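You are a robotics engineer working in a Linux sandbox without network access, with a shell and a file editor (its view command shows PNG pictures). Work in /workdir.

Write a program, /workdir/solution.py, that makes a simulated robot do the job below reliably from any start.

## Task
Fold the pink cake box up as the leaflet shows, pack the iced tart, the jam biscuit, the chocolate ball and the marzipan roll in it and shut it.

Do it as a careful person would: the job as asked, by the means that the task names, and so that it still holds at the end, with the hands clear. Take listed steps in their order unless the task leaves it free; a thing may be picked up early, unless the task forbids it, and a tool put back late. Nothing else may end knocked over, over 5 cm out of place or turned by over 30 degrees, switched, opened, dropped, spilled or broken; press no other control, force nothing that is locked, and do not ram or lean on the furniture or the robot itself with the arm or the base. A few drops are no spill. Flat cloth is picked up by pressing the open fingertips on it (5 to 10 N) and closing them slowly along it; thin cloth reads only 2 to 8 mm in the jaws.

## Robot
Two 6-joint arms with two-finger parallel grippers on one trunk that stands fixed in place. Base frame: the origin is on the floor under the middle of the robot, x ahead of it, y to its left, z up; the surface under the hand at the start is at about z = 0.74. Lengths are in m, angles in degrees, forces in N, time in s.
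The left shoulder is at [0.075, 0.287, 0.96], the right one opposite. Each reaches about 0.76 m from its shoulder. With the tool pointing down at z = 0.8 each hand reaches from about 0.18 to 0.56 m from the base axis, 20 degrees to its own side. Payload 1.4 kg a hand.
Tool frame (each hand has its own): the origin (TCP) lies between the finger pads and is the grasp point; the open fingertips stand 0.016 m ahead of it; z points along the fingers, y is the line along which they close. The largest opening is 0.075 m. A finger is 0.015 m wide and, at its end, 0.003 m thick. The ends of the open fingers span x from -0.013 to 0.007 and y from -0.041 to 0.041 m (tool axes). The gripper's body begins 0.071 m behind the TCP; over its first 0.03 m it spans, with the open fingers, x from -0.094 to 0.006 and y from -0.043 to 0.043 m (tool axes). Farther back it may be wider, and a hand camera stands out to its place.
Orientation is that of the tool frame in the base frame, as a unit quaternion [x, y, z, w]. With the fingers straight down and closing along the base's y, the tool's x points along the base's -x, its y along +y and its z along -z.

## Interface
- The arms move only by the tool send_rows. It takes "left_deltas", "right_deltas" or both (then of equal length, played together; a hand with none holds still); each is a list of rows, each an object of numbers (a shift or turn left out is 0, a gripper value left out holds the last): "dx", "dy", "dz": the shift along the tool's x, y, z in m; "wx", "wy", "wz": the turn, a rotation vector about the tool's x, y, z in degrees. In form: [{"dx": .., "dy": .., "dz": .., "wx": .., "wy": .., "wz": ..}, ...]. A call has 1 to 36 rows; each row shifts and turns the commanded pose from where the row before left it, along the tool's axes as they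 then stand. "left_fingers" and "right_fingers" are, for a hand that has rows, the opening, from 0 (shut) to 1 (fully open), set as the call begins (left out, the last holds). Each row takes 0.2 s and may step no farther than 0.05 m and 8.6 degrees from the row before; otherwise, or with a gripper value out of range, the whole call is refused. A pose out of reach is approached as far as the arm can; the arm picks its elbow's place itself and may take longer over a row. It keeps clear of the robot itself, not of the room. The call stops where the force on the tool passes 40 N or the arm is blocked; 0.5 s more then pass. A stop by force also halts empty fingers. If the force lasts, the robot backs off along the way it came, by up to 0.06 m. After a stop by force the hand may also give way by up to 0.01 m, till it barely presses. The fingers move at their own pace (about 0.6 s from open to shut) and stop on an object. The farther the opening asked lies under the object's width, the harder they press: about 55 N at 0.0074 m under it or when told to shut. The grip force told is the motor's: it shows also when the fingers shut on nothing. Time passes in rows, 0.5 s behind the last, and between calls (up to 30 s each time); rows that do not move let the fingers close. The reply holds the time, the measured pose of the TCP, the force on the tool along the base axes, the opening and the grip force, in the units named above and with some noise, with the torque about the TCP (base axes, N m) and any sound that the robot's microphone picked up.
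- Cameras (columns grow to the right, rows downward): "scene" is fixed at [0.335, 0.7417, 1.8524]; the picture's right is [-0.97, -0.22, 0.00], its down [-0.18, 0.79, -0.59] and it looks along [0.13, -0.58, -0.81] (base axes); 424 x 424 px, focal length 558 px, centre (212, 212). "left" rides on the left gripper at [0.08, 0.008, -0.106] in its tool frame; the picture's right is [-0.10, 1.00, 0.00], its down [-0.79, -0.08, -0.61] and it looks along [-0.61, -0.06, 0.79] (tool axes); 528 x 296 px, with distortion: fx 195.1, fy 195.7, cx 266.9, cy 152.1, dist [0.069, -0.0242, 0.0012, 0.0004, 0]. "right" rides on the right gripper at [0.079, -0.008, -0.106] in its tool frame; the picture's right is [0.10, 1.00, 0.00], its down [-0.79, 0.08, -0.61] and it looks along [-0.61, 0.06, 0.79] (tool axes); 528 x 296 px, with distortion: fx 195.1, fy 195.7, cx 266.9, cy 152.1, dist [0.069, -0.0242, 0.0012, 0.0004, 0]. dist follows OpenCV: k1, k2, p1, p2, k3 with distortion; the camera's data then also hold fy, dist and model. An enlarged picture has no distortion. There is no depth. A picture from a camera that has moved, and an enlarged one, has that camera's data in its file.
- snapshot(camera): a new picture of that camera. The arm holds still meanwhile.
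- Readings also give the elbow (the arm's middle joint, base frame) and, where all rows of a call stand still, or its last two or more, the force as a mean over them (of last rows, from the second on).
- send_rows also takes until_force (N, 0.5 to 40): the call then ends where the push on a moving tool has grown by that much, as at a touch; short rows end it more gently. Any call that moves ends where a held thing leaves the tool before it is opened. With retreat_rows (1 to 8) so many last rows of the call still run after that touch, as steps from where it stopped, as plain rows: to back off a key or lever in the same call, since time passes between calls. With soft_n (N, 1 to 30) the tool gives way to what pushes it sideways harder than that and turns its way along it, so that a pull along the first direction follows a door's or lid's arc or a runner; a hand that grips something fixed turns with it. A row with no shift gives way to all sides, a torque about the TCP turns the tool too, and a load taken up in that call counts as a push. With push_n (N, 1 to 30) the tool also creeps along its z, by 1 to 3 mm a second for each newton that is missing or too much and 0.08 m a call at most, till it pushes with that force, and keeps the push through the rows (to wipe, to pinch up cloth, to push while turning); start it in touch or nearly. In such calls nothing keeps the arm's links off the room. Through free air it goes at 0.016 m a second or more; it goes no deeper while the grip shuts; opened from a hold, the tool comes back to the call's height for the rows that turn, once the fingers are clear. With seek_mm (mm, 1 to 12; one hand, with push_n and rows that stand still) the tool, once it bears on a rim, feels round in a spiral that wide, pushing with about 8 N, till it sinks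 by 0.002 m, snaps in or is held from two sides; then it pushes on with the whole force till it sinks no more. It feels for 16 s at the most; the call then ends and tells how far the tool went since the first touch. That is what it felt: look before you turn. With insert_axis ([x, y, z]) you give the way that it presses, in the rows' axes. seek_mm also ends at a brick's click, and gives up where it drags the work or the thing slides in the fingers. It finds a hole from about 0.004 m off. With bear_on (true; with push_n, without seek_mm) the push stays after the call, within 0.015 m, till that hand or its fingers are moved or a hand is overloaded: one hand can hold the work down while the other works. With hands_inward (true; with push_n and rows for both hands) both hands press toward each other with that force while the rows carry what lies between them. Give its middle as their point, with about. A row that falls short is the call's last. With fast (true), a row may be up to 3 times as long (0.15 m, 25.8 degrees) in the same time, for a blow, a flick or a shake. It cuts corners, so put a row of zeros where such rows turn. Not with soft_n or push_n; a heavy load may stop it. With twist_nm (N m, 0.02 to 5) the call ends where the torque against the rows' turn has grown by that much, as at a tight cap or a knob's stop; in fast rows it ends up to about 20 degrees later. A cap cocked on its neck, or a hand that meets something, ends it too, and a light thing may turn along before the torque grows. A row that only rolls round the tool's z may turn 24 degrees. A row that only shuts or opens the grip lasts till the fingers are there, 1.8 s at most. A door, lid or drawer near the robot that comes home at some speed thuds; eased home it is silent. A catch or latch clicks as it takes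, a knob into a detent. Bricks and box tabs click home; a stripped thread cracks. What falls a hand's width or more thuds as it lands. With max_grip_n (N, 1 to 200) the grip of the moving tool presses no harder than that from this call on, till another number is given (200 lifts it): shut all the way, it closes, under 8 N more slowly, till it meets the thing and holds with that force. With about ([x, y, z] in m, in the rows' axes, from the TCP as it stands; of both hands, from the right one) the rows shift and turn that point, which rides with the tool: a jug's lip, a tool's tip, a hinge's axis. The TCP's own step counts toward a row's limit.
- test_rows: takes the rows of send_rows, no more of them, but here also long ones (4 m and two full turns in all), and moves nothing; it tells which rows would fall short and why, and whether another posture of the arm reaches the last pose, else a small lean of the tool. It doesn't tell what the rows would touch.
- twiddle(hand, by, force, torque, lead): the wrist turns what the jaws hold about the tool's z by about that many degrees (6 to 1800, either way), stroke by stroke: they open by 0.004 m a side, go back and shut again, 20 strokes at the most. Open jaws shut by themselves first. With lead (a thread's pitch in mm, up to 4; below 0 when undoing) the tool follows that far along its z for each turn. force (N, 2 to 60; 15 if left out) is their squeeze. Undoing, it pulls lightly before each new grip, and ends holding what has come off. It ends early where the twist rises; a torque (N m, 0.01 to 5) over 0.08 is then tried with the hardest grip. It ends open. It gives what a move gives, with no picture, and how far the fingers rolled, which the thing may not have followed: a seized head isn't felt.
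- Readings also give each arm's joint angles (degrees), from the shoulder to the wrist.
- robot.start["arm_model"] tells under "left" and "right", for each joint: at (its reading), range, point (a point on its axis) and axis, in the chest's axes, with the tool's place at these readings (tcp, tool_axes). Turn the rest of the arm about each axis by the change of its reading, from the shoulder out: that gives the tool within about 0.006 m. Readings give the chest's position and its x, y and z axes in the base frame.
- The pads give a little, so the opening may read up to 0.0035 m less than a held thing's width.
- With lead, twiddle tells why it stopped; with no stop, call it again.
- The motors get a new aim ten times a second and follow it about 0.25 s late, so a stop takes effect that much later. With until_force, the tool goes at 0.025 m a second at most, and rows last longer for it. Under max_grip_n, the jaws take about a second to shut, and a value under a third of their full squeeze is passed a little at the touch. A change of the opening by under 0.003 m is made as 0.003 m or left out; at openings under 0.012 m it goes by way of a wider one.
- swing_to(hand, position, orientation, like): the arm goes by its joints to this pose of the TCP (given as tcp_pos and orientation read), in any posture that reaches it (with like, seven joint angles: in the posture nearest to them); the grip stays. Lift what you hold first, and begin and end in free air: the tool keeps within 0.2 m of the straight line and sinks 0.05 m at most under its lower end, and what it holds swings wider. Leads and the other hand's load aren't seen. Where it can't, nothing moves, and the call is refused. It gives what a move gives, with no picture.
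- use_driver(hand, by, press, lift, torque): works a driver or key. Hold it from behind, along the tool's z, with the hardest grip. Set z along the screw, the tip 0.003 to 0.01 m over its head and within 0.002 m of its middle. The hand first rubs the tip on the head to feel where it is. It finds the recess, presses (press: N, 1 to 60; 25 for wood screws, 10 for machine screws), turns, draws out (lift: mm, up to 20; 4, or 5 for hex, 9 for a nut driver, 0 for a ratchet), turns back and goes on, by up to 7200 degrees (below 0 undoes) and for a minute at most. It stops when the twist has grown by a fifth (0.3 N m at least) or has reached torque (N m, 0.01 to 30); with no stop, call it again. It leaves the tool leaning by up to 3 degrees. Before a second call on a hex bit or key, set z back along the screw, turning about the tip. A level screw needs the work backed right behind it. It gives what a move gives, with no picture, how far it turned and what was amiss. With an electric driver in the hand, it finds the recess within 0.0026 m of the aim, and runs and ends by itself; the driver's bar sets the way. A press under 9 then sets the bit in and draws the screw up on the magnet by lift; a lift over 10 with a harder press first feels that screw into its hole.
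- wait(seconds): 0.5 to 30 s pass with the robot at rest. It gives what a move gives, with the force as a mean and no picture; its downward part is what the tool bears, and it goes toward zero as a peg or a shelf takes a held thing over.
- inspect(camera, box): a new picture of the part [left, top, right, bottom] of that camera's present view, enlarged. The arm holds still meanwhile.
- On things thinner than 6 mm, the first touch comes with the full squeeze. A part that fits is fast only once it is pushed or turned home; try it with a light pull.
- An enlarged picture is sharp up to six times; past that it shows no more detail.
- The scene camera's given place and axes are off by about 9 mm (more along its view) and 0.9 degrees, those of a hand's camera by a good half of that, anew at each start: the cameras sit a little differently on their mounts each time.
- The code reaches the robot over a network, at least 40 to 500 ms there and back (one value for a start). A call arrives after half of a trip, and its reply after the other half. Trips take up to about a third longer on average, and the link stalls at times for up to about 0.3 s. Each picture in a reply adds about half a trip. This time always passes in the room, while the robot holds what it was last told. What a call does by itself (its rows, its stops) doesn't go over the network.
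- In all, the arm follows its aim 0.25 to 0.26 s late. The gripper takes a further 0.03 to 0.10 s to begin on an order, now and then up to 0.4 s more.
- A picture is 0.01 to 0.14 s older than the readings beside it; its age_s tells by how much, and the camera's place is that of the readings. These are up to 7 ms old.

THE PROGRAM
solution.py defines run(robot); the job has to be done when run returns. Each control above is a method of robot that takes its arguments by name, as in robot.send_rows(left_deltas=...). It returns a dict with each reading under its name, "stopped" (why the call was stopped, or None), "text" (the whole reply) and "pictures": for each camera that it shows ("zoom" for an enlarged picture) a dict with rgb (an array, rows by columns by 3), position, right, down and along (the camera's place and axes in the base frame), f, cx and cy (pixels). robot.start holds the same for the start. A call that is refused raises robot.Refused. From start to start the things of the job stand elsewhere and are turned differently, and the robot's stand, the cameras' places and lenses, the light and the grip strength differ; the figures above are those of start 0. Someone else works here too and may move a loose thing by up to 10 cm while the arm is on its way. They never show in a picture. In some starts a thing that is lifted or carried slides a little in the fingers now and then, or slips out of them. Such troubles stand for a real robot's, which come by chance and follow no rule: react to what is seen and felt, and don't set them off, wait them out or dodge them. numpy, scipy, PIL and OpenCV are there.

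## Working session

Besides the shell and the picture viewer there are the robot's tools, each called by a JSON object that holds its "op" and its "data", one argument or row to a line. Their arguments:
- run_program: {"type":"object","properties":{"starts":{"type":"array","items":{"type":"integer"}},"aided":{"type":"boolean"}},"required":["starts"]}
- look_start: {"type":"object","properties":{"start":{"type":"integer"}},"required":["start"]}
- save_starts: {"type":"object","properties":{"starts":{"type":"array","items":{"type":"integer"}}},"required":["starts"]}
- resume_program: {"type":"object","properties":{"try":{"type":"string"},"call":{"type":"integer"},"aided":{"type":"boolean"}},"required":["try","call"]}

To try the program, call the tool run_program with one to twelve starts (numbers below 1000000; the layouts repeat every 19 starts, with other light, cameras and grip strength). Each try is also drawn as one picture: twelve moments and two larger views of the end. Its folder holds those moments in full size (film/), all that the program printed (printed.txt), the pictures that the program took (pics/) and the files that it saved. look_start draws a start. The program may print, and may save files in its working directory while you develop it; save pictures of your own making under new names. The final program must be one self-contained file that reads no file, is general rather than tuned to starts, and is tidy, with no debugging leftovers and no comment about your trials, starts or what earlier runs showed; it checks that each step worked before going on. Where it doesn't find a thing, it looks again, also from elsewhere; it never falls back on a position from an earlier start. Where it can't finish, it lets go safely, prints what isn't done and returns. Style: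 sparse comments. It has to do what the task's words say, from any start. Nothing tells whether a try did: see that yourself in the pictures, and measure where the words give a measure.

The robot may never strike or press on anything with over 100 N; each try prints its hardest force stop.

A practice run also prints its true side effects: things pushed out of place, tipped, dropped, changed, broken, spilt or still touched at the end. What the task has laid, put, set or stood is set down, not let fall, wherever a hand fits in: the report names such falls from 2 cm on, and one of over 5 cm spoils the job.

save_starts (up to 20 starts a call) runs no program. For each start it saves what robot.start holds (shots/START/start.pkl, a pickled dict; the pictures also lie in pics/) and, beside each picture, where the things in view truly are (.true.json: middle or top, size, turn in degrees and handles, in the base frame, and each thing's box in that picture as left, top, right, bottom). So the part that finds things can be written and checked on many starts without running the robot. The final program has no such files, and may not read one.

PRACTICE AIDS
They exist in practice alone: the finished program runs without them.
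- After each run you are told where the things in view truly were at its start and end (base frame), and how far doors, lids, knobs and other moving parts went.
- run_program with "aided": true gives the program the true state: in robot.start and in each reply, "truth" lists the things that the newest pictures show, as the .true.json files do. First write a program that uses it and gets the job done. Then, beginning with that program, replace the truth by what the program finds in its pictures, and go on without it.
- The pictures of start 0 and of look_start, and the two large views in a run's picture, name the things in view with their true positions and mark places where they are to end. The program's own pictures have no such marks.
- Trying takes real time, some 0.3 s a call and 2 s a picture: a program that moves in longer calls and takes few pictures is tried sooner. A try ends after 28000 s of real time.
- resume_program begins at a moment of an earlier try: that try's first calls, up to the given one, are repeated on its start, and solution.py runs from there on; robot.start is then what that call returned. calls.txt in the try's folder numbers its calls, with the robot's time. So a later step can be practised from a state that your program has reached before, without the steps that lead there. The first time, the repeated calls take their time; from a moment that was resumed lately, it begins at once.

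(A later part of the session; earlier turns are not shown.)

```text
truly, at the start (base frame, m): pink cake box middle [0.306, 0.146, 0.741], turned -55.0 degrees; iced tart middle [0.321, -0.196, 0.756], turned -14.0 degrees; pink cake box inside top [0.309, 0.148, 0.742], turned -55.0 degrees; jam biscuit middle [0.414, -0.219, 0.756], turned -14.0 degrees; chocolate ball middle [0.292, -0.313, 0.759], turned -14.0 degrees; marzipan roll middle [0.386, -0.336, 0.756], turned -8.0 degrees; pink cake box right front ear middle [0.302, 0.005, 0.741], turned to -0.0 degrees (shut 90.0, open 0.0); pink cake box front wall middle [0.237, 0.098, 0.741], turned to 0.0 degrees (shut 90.0, open 0.0); pink cake box right outer wall middle [0.372, 0.049, 0.741], turned to -0.0 degrees (shut 90.0, open 0.0); pink cake box right wall top middle [0.388, 0.026, 0.741], turned to 0.0 degrees (shut 90.0, open 0.0); pink cake box right inner wall middle [0.404, 0.003, 0.741], turned to 0.0 degrees (shut 90.0, open 0.0); cake sheet middle [0.353, -0.266, 0.744], turned -14.0 degrees; pink cake box right back ear middle [0.439, 0.099, 0.741], turned to 0.0 degrees (shut 90.0, open 0.0); pink cake box back wall middle [0.376, 0.194, 0.741], turned to -0.0 degrees (shut 90.0, open 0.0); pink cake box left front ear middle [0.173, 0.192, 0.741], turned to -0.0 degrees (shut 90.0, open 0.0); pink cake box left outer wall middle [0.239, 0.242, 0.741], turned to -0.0 degrees (shut 90.0, open 0.0)
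truly, at the end (base frame, m): cake sheet middle [0.353, -0.266, 0.744], turned -14.0 degrees; pink cake box left wall top middle [0.399, 0.213, 0.793], turned to 89.8 degrees (shut 90.0, open 0.0); pink cake box left outer wall middle [0.398, 0.215, 0.767], turned to 89.5 degrees (shut 90.0, open 0.0); pink cake box left inner wall middle [0.401, 0.211, 0.767], turned to 89.4 degrees (shut 90.0, open 0.0); pink cake box left lid wing middle [0.4, 0.207, 0.771], turned to 88.8 degrees (shut 90.0, open 0.0); pink cake box lid middle [0.439, 0.133, 0.791], turned to 90.7 degrees (shut 90.0, open 0.0); pink cake box tuck flap middle [0.389, 0.109, 0.766], turned to 93.5 degrees (shut 90.0, open 0.0); pink cake box front wall middle [0.386, 0.107, 0.767], turned to 89.1 degrees (shut 90.0, open 0.0); pink cake box right wall top middle [0.478, 0.054, 0.793], turned to 87.0 degrees (shut 90.0, open 0.0); pink cake box right outer wall middle [0.479, 0.052, 0.767], turned to 89.5 degrees (shut 90.0, open 0.0); pink cake box right lid wing middle [0.474, 0.058, 0.771], turned to 88.9 degrees (shut 90.0, open 0.0); pink cake box right inner wall middle [0.477, 0.056, 0.768], turned to 92.2 degrees (shut 90.0, open 0.0)
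truly, parts that move: pink cake box right front ear turns from 90 (shut) to 0 (open) degrees: -0 at the start, -7.8 to 154.9 on the way, 89.5 at the end; pink cake box front wall turns from 90 (shut) to 0 (open) degrees: 0 at the start, 0 to 144.5 on the way, 89.1 at the end; pink cake box right outer wall turns from 90 (shut) to 0 (open) degrees: -0 at the start, -0 to 90.5 on the way, 89.5 at the end; pink cake box right wall top turns from 90 (shut) to 0 (open) degrees: 0 at the start, -0.3 to 97.3 on the way, 87 at the end; pink cake box right inner wall turns from 90 (shut) to 0 (open) degrees: 0 at the start, -0.2 to 106.3 on the way, 92.2 at the end; pink cake box right back ear turns from 90 (shut) to 0 (open) degrees: 0 at the start, -10.8 to 146.7 on the way, 89.5 at the end; pink cake box back wall turns from 90 (shut) to 0 (open) degrees: -0 at the start, -0.1 to 142.9 on the way, 91.5 at the end; pink cake box left front ear turns from 90 (shut) to 0 (open) degrees: -0 at the start, -7.8 to 149.7 on the way, 89.5 at the end

start 73407: the program ran to its end; ended at 1127 s after 498 calls; force stops 3, the hardest at 40 N; side effects: none; picture: runs/129_start73407/film.png
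truly, at the start (base frame, m): pink cake box middle [0.304, 0.107, 0.741], turned -93.0 degrees; iced tart middle [0.414, -0.267, 0.756], turned 144.0 degrees; pink cake box inside top [0.308, 0.107, 0.742], turned -93.0 degrees; jam biscuit middle [0.336, -0.211, 0.756], turned 144.0 degrees; chocolate ball middle [0.484, -0.17, 0.759], turned 144.0 degrees; marzipan roll middle [0.406, -0.114, 0.756], turned 150.0 degrees; pink cake box right outer wall middle [0.298, -0.009, 0.741], turned to -0.0 degrees (shut 90.0, open 0.0); pink cake box right front ear middle [0.216, -0.002, 0.741], turned to -0.0 degrees (shut 90.0, open 0.0); pink cake box right wall top middle [0.297, -0.038, 0.741], turned to 0.0 degrees (shut 90.0, open 0.0); cake sheet middle [0.41, -0.191, 0.744], turned 144.0 degrees; pink cake box front wall middle [0.22, 0.112, 0.741], turned to 0.0 degrees (shut 90.0, open 0.0); pink cake box right inner wall middle [0.296, -0.066, 0.741], turned to 0.0 degrees (shut 90.0, open 0.0); pink cake box right back ear middle [0.381, -0.01, 0.741], turned to 0.0 degrees (shut 90.0, open 0.0); pink cake box back wall middle [0.388, 0.103, 0.741], turned to -0.0 degrees (shut 90.0, open 0.0); pink cake box left front ear middle [0.227, 0.225, 0.741], turned to -0.0 degrees (shut 90.0, open 0.0); pink cake box left outer wall middle [0.31, 0.224, 0.741], turned to -0.0 degrees (shut 90.0, open 0.0)
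truly, at the end (base frame, m): cake sheet middle [0.41, -0.191, 0.744], turned 144.0 degrees; pink cake box left wall top middle [0.363, 0.225, 0.793], turned to 88.3 degrees (shut 90.0, open 0.0); pink cake box left outer wall middle [0.362, 0.228, 0.767], turned to 89.5 degrees (shut 90.0, open 0.0); pink cake box lid middle [0.402, 0.146, 0.791], turned to 90.9 degrees (shut 90.0, open 0.0); pink cake box tuck flap middle [0.355, 0.122, 0.766], turned to 98.4 degrees (shut 90.0, open 0.0); pink cake box front wall middle [0.349, 0.12, 0.767], turned to 89.2 degrees (shut 90.0, open 0.0); pink cake box right wall top middle [0.442, 0.067, 0.793], turned to 91.7 degrees (shut 90.0, open 0.0); pink cake box right outer wall middle [0.443, 0.065, 0.767], turned to 89.5 degrees (shut 90.0, open 0.0); pink cake box right lid wing middle [0.437, 0.072, 0.771], turned to 92.0 degrees (shut 90.0, open 0.0); pink cake box right inner wall middle [0.44, 0.069, 0.767], turned to 87.5 degrees (shut 90.0, open 0.0)
truly, parts that move: pink cake box right outer wall turns from 90 (shut) to 0 (open) degrees: -0 at the start, -0 to 90.5 on the way, 89.5 at the end; pink cake box right front ear turns from 90 (shut) to 0 (open) degrees: -0 at the start, -8.2 to 151.1 on the way, 89.5 at the end; pink cake box right wall top turns from 90 (shut) to 0 (open) degrees: 0 at the start, 0 to 102.9 on the way, 91.7 at the end; pink cake box front wall turns from 90 (shut) to 0 (open) degrees: 0 at the start, 0 to 144.7 on the way, 89.2 at the end; pink cake box right inner wall turns from 90 (shut) to 0 (open) degrees: 0 at the start, 0 to 108.7 on the way, 87.5 at the end; pink cake box right back ear turns from 90 (shut) to 0 (open) degrees: 0 at the start, -10.7 to 150.9 on the way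, 89.5 at the end; pink cake box back wall turns from 90 (shut) to 0 (open) degrees: -0 at the start, -0.2 to 142.9 on the way, 91.5 at the end; pink cake box left front ear turns from 90 (shut) to 0 (open) degrees: -0 at the start, -8.2 to 147.6 on the way, 89.5 at the end

start 73508: the program ran to its end; ended at 1417 s after 659 calls; force stops 0; side effects: cakebox roll broken; picture: runs/129_start73508/film.png
truly, at the start (base frame, m): pink cake box middle [0.458, 0.169, 0.741], turned -88.0 degrees; iced tart middle [0.51, -0.221, 0.756], turned 95.0 degrees; pink cake box inside top [0.462, 0.169, 0.742], turned -88.0 degrees; jam biscuit middle [0.501, -0.125, 0.756], turned 95.0 degrees; chocolate ball middle [0.629, -0.209, 0.759], turned 95.0 degrees; marzipan roll middle [0.62, -0.114, 0.756], turned 101.0 degrees; pink cake box right front ear middle [0.378, 0.053, 0.741], turned to -0.0 degrees (shut 90.0, open 0.0); pink cake box front wall middle [0.374, 0.167, 0.741], turned to 0.0 degrees (shut 90.0, open 0.0); pink cake box right outer wall middle [0.461, 0.052, 0.741], turned to -0.0 degrees (shut 90.0, open 0.0); pink cake box left front ear middle [0.372, 0.281, 0.741], turned to -0.0 degrees (shut 90.0, open 0.0); pink cake box right wall top middle [0.462, 0.024, 0.741], turned to 0.0 degrees (shut 90.0, open 0.0); pink cake box right inner wall middle [0.463, -0.004, 0.741], turned to 0.0 degrees (shut 90.0, open 0.0); pink cake box left outer wall middle [0.455, 0.286, 0.741], turned to -0.0 degrees (shut 90.0, open 0.0); pink cake box right back ear middle [0.544, 0.057, 0.741], turned to 0.0 degrees (shut 90.0, open 0.0); pink cake box left wall top middle [0.454, 0.314, 0.741], turned to 0.0 degrees (shut 90.0, open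 0.0); pink cake box back wall middle [0.543, 0.171, 0.741], turned to -0.0 degrees (shut 90.0, open 0.0)
truly, at the end (base frame, m): pink cake box left wall top middle [0.381, 0.181, 0.793], turned to 89.0 degrees (shut 90.0, open 0.0); pink cake box left outer wall middle [0.381, 0.183, 0.767], turned to 89.5 degrees (shut 90.0, open 0.0); pink cake box left lid wing middle [0.382, 0.175, 0.771], turned to 88.8 degrees (shut 90.0, open 0.0); cake sheet middle [0.567, -0.166, 0.744], turned 95.0 degrees; pink cake box right wall top middle [0.441, 0.013, 0.793], turned to 89.9 degrees (shut 90.0, open 0.0); pink cake box right outer wall middle [0.441, 0.011, 0.767], turned to 89.5 degrees (shut 90.0, open 0.0); pink cake box right lid wing middle [0.437, 0.018, 0.771], turned to 88.9 degrees (shut 90.0, open 0.0); pink cake box right inner wall middle [0.44, 0.016, 0.767], turned to 89.3 degrees (shut 90.0, open 0.0); pink cake box lid middle [0.411, 0.097, 0.791], turned to 90.8 degrees (shut 90.0, open 0.0); pink cake box tuck flap middle [0.361, 0.079, 0.766], turned to 97.5 degrees (shut 90.0, open 0.0); pink cake box front wall middle [0.355, 0.077, 0.767], turned to 89.2 degrees (shut 90.0, open 0.0)
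truly, parts that move: pink cake box right front ear turns from 90 (shut) to 0 (open) degrees: -0 at the start, -7.2 to 156.2 on the way, 89.5 at the end; pink cake box front wall turns from 90 (shut) to 0 (open) degrees: 0 at the start, 0 to 144.2 on the way, 89.2 at the end; pink cake box right outer wall turns from 90 (shut) to 0 (open) degrees: -0 at the start, -0 to 90.5 on the way, 89.5 at the end; pink cake box left front ear turns from 90 (shut) to 0 (open) degrees: -0 at the start, -7.2 to 149.7 on the way, 89.5 at the end; pink cake box right wall top turns from 90 (shut) to 0 (open) degrees: 0 at the start, -0.2 to 102.2 on the way, 89.9 at the end; pink cake box right inner wall turns from 90 (shut) to 0 (open) degrees: 0 at the start, -0.1 to 101.9 on the way, 89.3 at the end; pink cake box left outer wall turns from 90 (shut) to 0 (open) degrees: -0 at the start, -0 to 90.5 on the way, 89.5 at the end; pink cake box right back ear turns from 90 (shut) to 0 (open) degrees: 0 at the start, -11.8 to 149.4 on the way, 89.5 at the end
Once more, as the marzipan roll does not get into the box.

start 73609: the program ran to its end; ended at 935 s after 492 calls; force stops 0; side effects: none; picture: runs/129_start73609/film.png
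truly, at the start (base frame, m): pink cake box middle [0.323, 0.16, 0.741], turned -58.0 degrees; iced tart middle [0.476, -0.259, 0.756], turned 148.0 degrees; pink cake box inside top [0.326, 0.162, 0.742], turned -58.0 degrees; jam biscuit middle [0.394, -0.209, 0.756], turned 148.0 degrees; chocolate ball middle [0.539, -0.158, 0.759], turned 148.0 degrees; marzipan roll middle [0.458, -0.107, 0.756], turned 154.0 degrees; pink cake box front wall middle [0.251, 0.116, 0.741], turned to 0.0 degrees (shut 90.0, open 0.0); pink cake box right outer wall middle [0.384, 0.061, 0.741], turned to -0.0 degrees (shut 90.0, open 0.0); pink cake box right front ear middle [0.312, 0.02, 0.741], turned to -0.0 degrees (shut 90.0, open 0.0); pink cake box right wall top middle [0.399, 0.036, 0.741], turned to 0.0 degrees (shut 90.0, open 0.0); pink cake box back wall middle [0.395, 0.205, 0.741], turned to -0.0 degrees (shut 90.0, open 0.0); pink cake box right back ear middle [0.453, 0.107, 0.741], turned to 0.0 degrees (shut 90.0, open 0.0); pink cake box right inner wall middle [0.414, 0.013, 0.741], turned to 0.0 degrees (shut 90.0, open 0.0); pink cake box left outer wall middle [0.261, 0.26, 0.741], turned to -0.0 degrees (shut 90.0, open 0.0); pink cake box left front ear middle [0.192, 0.214, 0.741], turned to -0.0 degrees (shut 90.0, open 0.0); pink cake box left wall top middle [0.247, 0.284, 0.741], turned to 0.0 degrees (shut 90.0, open 0.0)
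truly, at the end (base frame, m): cake sheet middle [0.467, -0.183, 0.744], turned 148.0 degrees; pink cake box left wall top middle [0.39, 0.215, 0.793], turned to 89.1 degrees (shut 90.0, open 0.0); pink cake box left outer wall middle [0.388, 0.217, 0.767], turned to 89.5 degrees (shut 90.0, open 0.0); pink cake box left inner wall middle [0.391, 0.213, 0.768], turned to 90.1 degrees (shut 90.0, open 0.0); pink cake box lid middle [0.434, 0.138, 0.791], turned to 90.8 degrees (shut 90.0, open 0.0); pink cake box tuck flap middle [0.387, 0.112, 0.766], turned to 96.8 degrees (shut 90.0, open 0.0); pink cake box front wall middle [0.383, 0.109, 0.767], turned to 89.2 degrees (shut 90.0, open 0.0); pink cake box right wall top middle [0.478, 0.062, 0.793], turned to 88.2 degrees (shut 90.0, open 0.0); pink cake box right outer wall middle [0.48, 0.06, 0.767], turned to 89.5 degrees (shut 90.0, open 0.0)
truly, parts that move: pink cake box front wall turns from 90 (shut) to 0 (open) degrees: 0 at the start, 0 to 144.9 on the way, 89.2 at the end; pink cake box right outer wall turns from 90 (shut) to 0 (open) degrees: -0 at the start, -0 to 90.5 on the way, 89.5 at the end; pink cake box right front ear turns from 90 (shut) to 0 (open) degrees: -0 at the start, -8.6 to 146.1 on the way, 89.5 at the end; pink cake box right wall top turns from 90 (shut) to 0 (open) degrees: 0 at the start, -0.4 to 100.2 on the way, 88.2 at the end; pink cake box back wall turns from 90 (shut) to 0 (open) degrees: -0 at the start, -0.2 to 143.4 on the way, 91.5 at the end; pink cake box right back ear turns from 90 (shut) to 0 (open) degrees: 0 at the start, -11.8 to 148.8 on the way, 89.5 at the end; pink cake box right inner wall turns from 90 (shut) to 0 (open) degrees: 0 at the start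, -0.4 to 108.2 on the way, 91 at the end; pink cake box left outer wall turns from 90 (shut) to 0 (open) degrees: -0 at the start, -0 to 90.5 on the way, 89.5 at the end

start 73710: the program ran to its end; ended at 1065 s after 503 calls; force stops 1, the hardest at 40 N; side effects: none; picture: runs/129_start73710/film.png
truly, at the start (base frame, m): pink cake box middle [0.344, 0.248, 0.741], turned -80.0 degrees; iced tart middle [0.216, -0.127, 0.756], turned 2.0 degrees; pink cake box inside top [0.348, 0.248, 0.742], turned -80.0 degrees; jam biscuit middle [0.312, -0.123, 0.756], turned 2.0 degrees; chocolate ball middle [0.221, -0.247, 0.759], turned 2.0 degrees; marzipan roll middle [0.317, -0.243, 0.756], turned 8.0 degrees; pink cake box right front ear middle [0.281, 0.121, 0.741], turned to -0.0 degrees (shut 90.0, open 0.0); pink cake box right wall top middle [0.368, 0.104, 0.741], turned to 0.0 degrees (shut 90.0, open 0.0); pink cake box right outer wall middle [0.363, 0.132, 0.741], turned to -0.0 degrees (shut 90.0, open 0.0); cake sheet middle [0.266, -0.185, 0.744], turned 2.0 degrees; pink cake box right inner wall middle [0.373, 0.077, 0.741], turned to 0.0 degrees (shut 90.0, open 0.0); pink cake box right back ear middle [0.445, 0.149, 0.741], turned to 0.0 degrees (shut 90.0, open 0.0); pink cake box front wall middle [0.261, 0.234, 0.741], turned to 0.0 degrees (shut 90.0, open 0.0); pink cake box back wall middle [0.427, 0.262, 0.741], turned to -0.0 degrees (shut 90.0, open 0.0); pink cake box right lid wing middle [0.529, 0.176, 0.741], turned to 0.0 degrees (shut 90.0, open 0.0); pink cake box left front ear middle [0.243, 0.346, 0.741], turned to -0.0 degrees (shut 90.0, open 0.0)
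truly, at the end (base frame, m): cake sheet middle [0.266, -0.185, 0.744], turned 2.0 degrees; pink cake box left wall top middle [0.379, 0.216, 0.793], turned to 90.1 degrees (shut 90.0, open 0.0); pink cake box left outer wall middle [0.378, 0.218, 0.767], turned to 89.5 degrees (shut 90.0, open 0.0); pink cake box left inner wall middle [0.38, 0.213, 0.767], turned to 89.1 degrees (shut 90.0, open 0.0); pink cake box left lid wing middle [0.38, 0.21, 0.771], turned to 88.8 degrees (shut 90.0, open 0.0); pink cake box lid middle [0.42, 0.137, 0.791], turned to 90.7 degrees (shut 90.0, open 0.0); pink cake box tuck flap middle [0.371, 0.112, 0.766], turned to 94.6 degrees (shut 90.0, open 0.0); pink cake box front wall middle [0.368, 0.11, 0.767], turned to 89.1 degrees (shut 90.0, open 0.0); pink cake box right wall top middle [0.461, 0.058, 0.793], turned to 88.5 degrees (shut 90.0, open 0.0); pink cake box right outer wall middle [0.462, 0.056, 0.767], turned to 89.5 degrees (shut 90.0, open 0.0); pink cake box right lid wing middle [0.456, 0.063, 0.771], turned to 91.2 degrees (shut 90.0, open 0.0)
truly, parts that move: pink cake box right front ear turns from 90 (shut) to 0 (open) degrees: -0 at the start, -8 to 148 on the way, 89.5 at the end; pink cake box right wall top turns from 90 (shut) to 0 (open) degrees: 0 at the start, 0 to 100.5 on the way, 88.5 at the end; pink cake box right outer wall turns from 90 (shut) to 0 (open) degrees: -0 at the start, -0.1 to 90.5 on the way, 89.5 at the end; pink cake box right inner wall turns from 90 (shut) to 0 (open) degrees: 0 at the start, 0 to 105 on the way, 90.7 at the end; pink cake box right back ear turns from 90 (shut) to 0 (open) degrees: 0 at the start, -5.6 to 151 on the way, 89.5 at the end; pink cake box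 front wall turns from 90 (shut) to 0 (open) degrees: 0 at the start, 0 to 144.6 on the way, 89.1 at the end; pink cake box back wall turns from 90 (shut) to 0 (open) degrees: -0 at the start, -0.2 to 140.3 on the way, 91.5 at the end; pink cake box right lid wing turns from 90 (shut) to 0 (open) degrees: 0 at the start, 0 to 154.8 on the way, 91.2 at the end

start 73811: the program ran to its end; ended at 994 s after 545 calls; force stops 0; side effects: none; picture: runs/129_start73811/film.png
truly, at the start (base frame, m): pink cake box middle [0.35, 0.167, 0.741], turned -110.0 degrees; iced tart middle [0.341, -0.169, 0.756], turned -36.0 degrees; pink cake box inside top [0.354, 0.166, 0.742], turned -110.0 degrees; jam biscuit middle [0.419, -0.226, 0.756], turned -36.0 degrees; chocolate ball middle [0.271, -0.266, 0.759], turned -36.0 degrees; marzipan roll middle [0.348, -0.323, 0.756], turned -30.0 degrees; pink cake box right outer wall middle [0.311, 0.057, 0.741], turned to -0.0 degrees (shut 90.0, open 0.0); pink cake box right wall top middle [0.302, 0.03, 0.741], turned to 0.0 degrees (shut 90.0, open 0.0); pink cake box right inner wall middle [0.292, 0.004, 0.741], turned to 0.0 degrees (shut 90.0, open 0.0); pink cake box right back ear middle [0.39, 0.032, 0.741], turned to 0.0 degrees (shut 90.0, open 0.0); pink cake box right front ear middle [0.234, 0.087, 0.741], turned to -0.0 degrees (shut 90.0, open 0.0); pink cake box back wall middle [0.43, 0.139, 0.741], turned to -0.0 degrees (shut 90.0, open 0.0); pink cake box front wall middle [0.271, 0.195, 0.741], turned to 0.0 degrees (shut 90.0, open 0.0); pink cake box right lid wing middle [0.477, 0.014, 0.741], turned to 0.0 degrees (shut 90.0, open 0.0); pink cake box lid middle [0.509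, 0.111, 0.741], turned to -0.0 degrees (shut 90.0, open 0.0); cake sheet middle [0.345, -0.246, 0.744], turned -36.0 degrees
truly, at the end (base frame, m): cake sheet middle [0.345, -0.246, 0.744], turned -36.0 degrees; pink cake box left wall top middle [0.376, 0.216, 0.793], turned to 89.1 degrees (shut 90.0, open 0.0); pink cake box left outer wall middle [0.375, 0.218, 0.767], turned to 89.5 degrees (shut 90.0, open 0.0); pink cake box lid middle [0.415, 0.137, 0.791], turned to 90.7 degrees (shut 90.0, open 0.0); pink cake box tuck flap middle [0.367, 0.112, 0.766], turned to 95.3 degrees (shut 90.0, open 0.0); pink cake box front wall middle [0.363, 0.11, 0.767], turned to 89.1 degrees (shut 90.0, open 0.0); pink cake box right wall top middle [0.455, 0.057, 0.793], turned to 90.6 degrees (shut 90.0, open 0.0); pink cake box right outer wall middle [0.456, 0.055, 0.767], turned to 89.5 degrees (shut 90.0, open 0.0); pink cake box right lid wing middle [0.451, 0.062, 0.771], turned to 88.8 degrees (shut 90.0, open 0.0); pink cake box right inner wall middle [0.454, 0.06, 0.767], turned to 88.6 degrees (shut 90.0, open 0.0)
truly, parts that move: pink cake box right outer wall turns from 90 (shut) to 0 (open) degrees: -0 at the start, -0 to 90.4 on the way, 89.5 at the end; pink cake box right wall top turns from 90 (shut) to 0 (open) degrees: 0 at the start, -0.3 to 96.3 on the way, 90.6 at the end; pink cake box right inner wall turns from 90 (shut) to 0 (open) degrees: 0 at the start, -0.2 to 106.1 on the way, 88.6 at the end; pink cake box right back ear turns from 90 (shut) to 0 (open) degrees: 0 at the start, -8.8 to 148.2 on the way, 89.5 at the end; pink cake box right front ear turns from 90 (shut) to 0 (open) degrees: -0 at the start, -7.3 to 148.9 on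 the way, 89.5 at the end; pink cake box back wall turns from 90 (shut) to 0 (open) degrees: -0 at the start, -0.2 to 141.9 on the way, 91.5 at the end; pink cake box front wall turns from 90 (shut) to 0 (open) degrees: 0 at the start, 0 to 144.3 on the way, 89.1 at the end; pink cake box right lid wing turns from 90 (shut) to 0 (open) degrees: 0 at the start, 0 to 148.4 on the way, 88.8 at the end

start 73912: the program ran to its end; ended at 1036 s after 496 calls; force stops 2, the hardest at 40 N; side effects: none; picture: runs/129_start73912/film.png
truly, at the start (base frame, m): pink cake box middle [0.37, 0.208, 0.741], turned -114.0 degrees; iced tart middle [0.441, -0.298, 0.756], turned 111.0 degrees; pink cake box inside top [0.374, 0.207, 0.742], turned -114.0 degrees; jam biscuit middle [0.407, -0.208, 0.756], turned 111.0 degrees; chocolate ball middle [0.553, -0.255, 0.759], turned 111.0 degrees; marzipan roll middle [0.519, -0.166, 0.756], turned 117.0 degrees; pink cake box right outer wall middle [0.323, 0.101, 0.741], turned to -0.0 degrees (shut 90.0, open 0.0); pink cake box right wall top middle [0.312, 0.075, 0.741], turned to 0.0 degrees (shut 90.0, open 0.0); pink cake box right inner wall middle [0.301, 0.05, 0.741], turned to 0.0 degrees (shut 90.0, open 0.0); pink cake box right front ear middle [0.249, 0.137, 0.741], turned to -0.0 degrees (shut 90.0, open 0.0); pink cake box right back ear middle [0.401, 0.071, 0.741], turned to 0.0 degrees (shut 90.0, open 0.0); pink cake box front wall middle [0.293, 0.242, 0.741], turned to 0.0 degrees (shut 90.0, open 0.0); pink cake box back wall middle [0.448, 0.175, 0.741], turned to -0.0 degrees (shut 90.0, open 0.0); pink cake box right lid wing middle [0.485, 0.047, 0.741], turned to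 0.0 degrees (shut 90.0, open 0.0); pink cake box lid middle [0.524, 0.141, 0.741], turned to 0.0 degrees (shut 90.0, open 0.0); pink cake box left outer wall middle [0.417, 0.316, 0.741], turned to -0.0 degrees (shut 90.0, open 0.0)
truly, at the end (base frame, m): pink cake box left wall top middle [0.38, 0.233, 0.793], turned to 89.8 degrees (shut 90.0, open 0.0); cake sheet middle [0.48, -0.232, 0.744], turned 111.0 degrees; pink cake box left outer wall middle [0.379, 0.235, 0.767], turned to 89.5 degrees (shut 90.0, open 0.0); pink cake box lid middle [0.421, 0.154, 0.791], turned to 90.6 degrees (shut 90.0, open 0.0); pink cake box tuck flap middle [0.372, 0.128, 0.766], turned to 92.0 degrees (shut 90.0, open 0.0); pink cake box front wall middle [0.369, 0.127, 0.767], turned to 89.1 degrees (shut 90.0, open 0.0)
truly, parts that move: pink cake box right outer wall turns from 90 (shut) to 0 (open) degrees: -0 at the start, -0 to 90.5 on the way, 89.5 at the end; pink cake box right wall top turns from 90 (shut) to 0 (open) degrees: 0 at the start, 0 to 100.4 on the way, 89.8 at the end; pink cake box right inner wall turns from 90 (shut) to 0 (open) degrees: 0 at the start, 0 to 104.6 on the way, 89.4 at the end; pink cake box right front ear turns from 90 (shut) to 0 (open) degrees: -0 at the start, -9 to 140.7 on the way, 89.5 at the end; pink cake box right back ear turns from 90 (shut) to 0 (open) degrees: 0 at the start, -0.8 to 148 on the way, 89.5 at the end; pink cake box front wall turns from 90 (shut) to 0 (open) degrees: 0 at the start, 0 to 145.1 on the way, 89.1 at the end; pink cake box back wall turns from 90 (shut) to 0 (open) degrees: -0 at the start, -0.2 to 137.6 on the way, 91.5 at the end; pink cake box right lid wing turns from 90 (shut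) to 0 (open) degrees: 0 at the start, -0.5 to 149.4 on the way, 88.8 at the end

start 74013: the program ran to its end; ended at 1070 s after 512 calls; force stops 1, the hardest at 40 N; side effects: none; picture: runs/129_start74013/film.png
truly, at the start (base frame, m): pink cake box middle [0.335, 0.27, 0.741], turned -84.0 degrees; iced tart middle [0.466, -0.228, 0.756], turned -125.0 degrees; pink cake box inside top [0.339, 0.27, 0.742], turned -84.0 degrees; jam biscuit middle [0.41, -0.306, 0.756], turned -125.0 degrees; chocolate ball middle [0.368, -0.158, 0.759], turned -125.0 degrees; marzipan roll middle [0.312, -0.237, 0.756], turned -119.0 degrees; pink cake box right wall top middle [0.352, 0.125, 0.741], turned to 0.0 degrees (shut 90.0, open 0.0); pink cake box right front ear middle [0.266, 0.147, 0.741], turned to -0.0 degrees (shut 90.0, open 0.0); pink cake box right outer wall middle [0.348, 0.153, 0.741], turned to -0.0 degrees (shut 90.0, open 0.0); pink cake box right inner wall middle [0.355, 0.098, 0.741], turned to 0.0 degrees (shut 90.0, open 0.0); pink cake box right back ear middle [0.431, 0.166, 0.741], turned to 0.0 degrees (shut 90.0, open 0.0); pink cake box front wall middle [0.252, 0.26, 0.741], turned to 0.0 degrees (shut 90.0, open 0.0); pink cake box back wall middle [0.419, 0.279, 0.741], turned to -0.0 degrees (shut 90.0, open 0.0); pink cake box right lid wing middle [0.516, 0.188, 0.741], turned to 0.0 degrees (shut 90.0, open 0.0); pink cake box lid middle [0.502, 0.288, 0.741], turned to 0.0 degrees (shut 90.0, open 0.0); pink cake box left front ear middle [0.24, 0.374, 0.741], turned to -0.0 degrees (shut 90.0, open 0.0)
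truly, at the end (base frame, m): iced tart middle [0.472, 0.09, 0.754], turned -76.0 degrees; marzipan roll middle [0.422, 0.073, 0.754], turned 17.0 degrees; cake sheet middle [0.389, -0.232, 0.744], turned -125.0 degrees; pink cake box left wall top middle [0.407, 0.199, 0.793], turned to 89.8 degrees (shut 90.0, open 0.0); pink cake box left outer wall middle [0.406, 0.201, 0.767], turned to 89.5 degrees (shut 90.0, open 0.0); pink cake box right lid wing middle [0.465, 0.018, 0.811], turned to -8.6 degrees (shut 90.0, open 0.0); pink cake box lid middle [0.436, 0.115, 0.808], turned to 73.6 degrees (shut 90.0, open 0.0); pink cake box tuck flap middle [0.381, 0.098, 0.8], turned to 100.6 degrees (shut 90.0, open 0.0); pink cake box right wall top middle [0.461, 0.03, 0.793], turned to 96.9 degrees (shut 90.0, open 0.0); pink cake box right outer wall middle [0.462, 0.028, 0.767], turned to 89.5 degrees (shut 90.0, open 0.0); pink cake box front wall middle [0.378, 0.097, 0.767], turned to 89.2 degrees (shut 90.0, open 0.0); pink cake box back wall middle [0.489, 0.133, 0.767], turned to 91.4 degrees (shut 90.0, open 0.0)
truly, parts that move: pink cake box right wall top turns from 90 (shut) to 0 (open) degrees: 0 at the start, -0.1 to 102.6 on the way, 96.9 at the end; pink cake box right front ear turns from 90 (shut) to 0 (open) degrees: -0 at the start, -9.2 to 151.7 on the way, 89.5 at the end; pink cake box right outer wall turns from 90 (shut) to 0 (open) degrees: -0 at the start, -0.1 to 90.5 on the way, 89.5 at the end; pink cake box right inner wall turns from 90 (shut) to 0 (open) degrees: 0 at the start, -0.1 to 102.6 on the way, 83.1 at the end; pink cake box right back ear turns from 90 (shut) to 0 (open) degrees: 0 at the start, -2 to 145.8 on the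 way, 89.5 at the end; pink cake box front wall turns from 90 (shut) to 0 (open) degrees: 0 at the start, 0 to 145.2 on the way, 89.2 at the end; pink cake box back wall turns from 90 (shut) to 0 (open) degrees: -0 at the start, -0.2 to 138.2 on the way, 91.4 at the end; pink cake box right lid wing turns from 90 (shut) to 0 (open) degrees: 0 at the start, -10.6 to 77.7 on the way, -8.6 at the end
Once more, as the lid does not stay shut.
Once more, as the box does not look as it should.
Giving up, as the left hand does not get to the box. Not done: shutting the lid

start 74114: the program ran to its end; ended at 1062 s after 501 calls; force stops 1, the hardest at 40 N; side effects: none; picture: runs/129_start74114/film.png
truly, at the start (base frame, m): pink cake box middle [0.372, 0.25, 0.741], turned -90.0 degrees; iced tart middle [0.373, -0.064, 0.756], turned 8.0 degrees; pink cake box inside top [0.376, 0.25, 0.742], turned -90.0 degrees; jam biscuit middle [0.468, -0.05, 0.756], turned 8.0 degrees; chocolate ball middle [0.391, -0.183, 0.759], turned 8.0 degrees; marzipan roll middle [0.486, -0.169, 0.756], turned 14.0 degrees; pink cake box right outer wall middle [0.372, 0.133, 0.741], turned to -0.0 degrees (shut 90.0, open 0.0); pink cake box right front ear middle [0.289, 0.136, 0.741], turned to -0.0 degrees (shut 90.0, open 0.0); pink cake box right wall top middle [0.372, 0.105, 0.741], turned to 0.0 degrees (shut 90.0, open 0.0); pink cake box front wall middle [0.288, 0.25, 0.741], turned to 0.0 degrees (shut 90.0, open 0.0); pink cake box right inner wall middle [0.372, 0.077, 0.741], turned to 0.0 degrees (shut 90.0, open 0.0); pink cake box right back ear middle [0.455, 0.136, 0.741], turned to 0.0 degrees (shut 90.0, open 0.0); pink cake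 box back wall middle [0.456, 0.25, 0.741], turned to -0.0 degrees (shut 90.0, open 0.0); pink cake box left outer wall middle [0.371, 0.367, 0.741], turned to -0.0 degrees (shut 90.0, open 0.0); pink cake box left front ear middle [0.288, 0.364, 0.741], turned to -0.0 degrees (shut 90.0, open 0.0); pink cake box right lid wing middle [0.542, 0.149, 0.741], turned to 0.0 degrees (shut 90.0, open 0.0)
truly, at the end (base frame, m): pink cake box left wall top middle [0.39, 0.209, 0.793], turned to 88.6 degrees (shut 90.0, open 0.0); cake sheet middle [0.429, -0.116, 0.744], turned 8.0 degrees; pink cake box left outer wall middle [0.389, 0.211, 0.767], turned to 89.5 degrees (shut 90.0, open 0.0); pink cake box left inner wall middle [0.391, 0.207, 0.768], turned to 90.6 degrees (shut 90.0, open 0.0); pink cake box lid middle [0.431, 0.131, 0.791], turned to 90.6 degrees (shut 90.0, open 0.0); pink cake box tuck flap middle [0.382, 0.105, 0.766], turned to 92.9 degrees (shut 90.0, open 0.0); pink cake box front wall middle [0.378, 0.104, 0.767], turned to 89.1 degrees (shut 90.0, open 0.0); pink cake box right wall top middle [0.471, 0.052, 0.793], turned to 87.6 degrees (shut 90.0, open 0.0); pink cake box right outer wall middle [0.472, 0.05, 0.767], turned to 89.5 degrees (shut 90.0, open 0.0); pink cake box right lid wing middle [0.467, 0.056, 0.772], turned to 90.2 degrees (shut 90.0, open 0.0); pink cake box right inner wall middle [0.47, 0.054, 0.768], turned to 91.6 degrees (shut 90.0, open 0.0)
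truly, parts that move: pink cake box right outer wall turns from 90 (shut) to 0 (open) degrees: -0 at the start, -0 to 90.5 on the way, 89.5 at the end; pink cake box right front ear turns from 90 (shut) to 0 (open) degrees: -0 at the start, -6.5 to 155.9 on the way, 89.5 at the end; pink cake box right wall top turns from 90 (shut) to 0 (open) degrees: 0 at the start, -0.4 to 103.3 on the way, 87.6 at the end; pink cake box front wall turns from 90 (shut) to 0 (open) degrees: 0 at the start, 0 to 143.8 on the way, 89.1 at the end; pink cake box right inner wall turns from 90 (shut) to 0 (open) degrees: 0 at the start, -0.3 to 106.8 on the way, 91.6 at the end; pink cake box right back ear turns from 90 (shut) to 0 (open) degrees: 0 at the start, -20.2 to 151.5 on the way, 89.5 at the end; pink cake box back wall turns from 90 (shut) to 0 (open) degrees: -0 at the start, -0.2 to 146.2 on the way, 91.5 at the end; pink cake box left outer wall turns from 90 (shut) to 0 (open) degrees: -0 at the start, -0.2 to 90.5 on the way, 89.5 at the end
```

```bash
cd /workdir; cat ps.py; ls runs/129_start73104; sed -n 1,5p runs/129_start73104/calls.txt | cut -c1-300; grep -n "max_grip_n" runs/129_start73104/calls.txt | cut -c1-260 | tail -30
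```

```text
"""ps.py run n...: montage of a try's own pictures, with the fingertips' place"""
import sys,glob,json,cv2,numpy as np
ims=[]
for n in sys.argv[2:]:
    p=glob.glob(f'runs/{sys.argv[1]}/pics/{int(n):03d}_*.png')[0]; d=json.load(open(p[:-3]+'json'))
    im=cv2.imread(p); im=np.ascontiguousarray(im[:250,84:444]) if im.shape[1]==528 else cv2.resize(im,(360,250))
    cv2.putText(im,f"{n} {np.rint(np.array(d['position'])*1000).astype(int)}",(3,244),0,0.45,(0,255,255),1); ims.append(im)
while len(ims)%4: ims.append(ims[0]*0)
cv2.imwrite('m.png',np.vstack([np.hstack(ims[i:i+4]) for i in range(0,len(ims),4)]))
calls.txt
film
film.png
pics
printed.txt
solution.py
1 1.6 s send_rows
2 3.6 s send_rows
3 4.0 s snapshot
4 4.6 s snapshot
5 11.0 s send_rows
```

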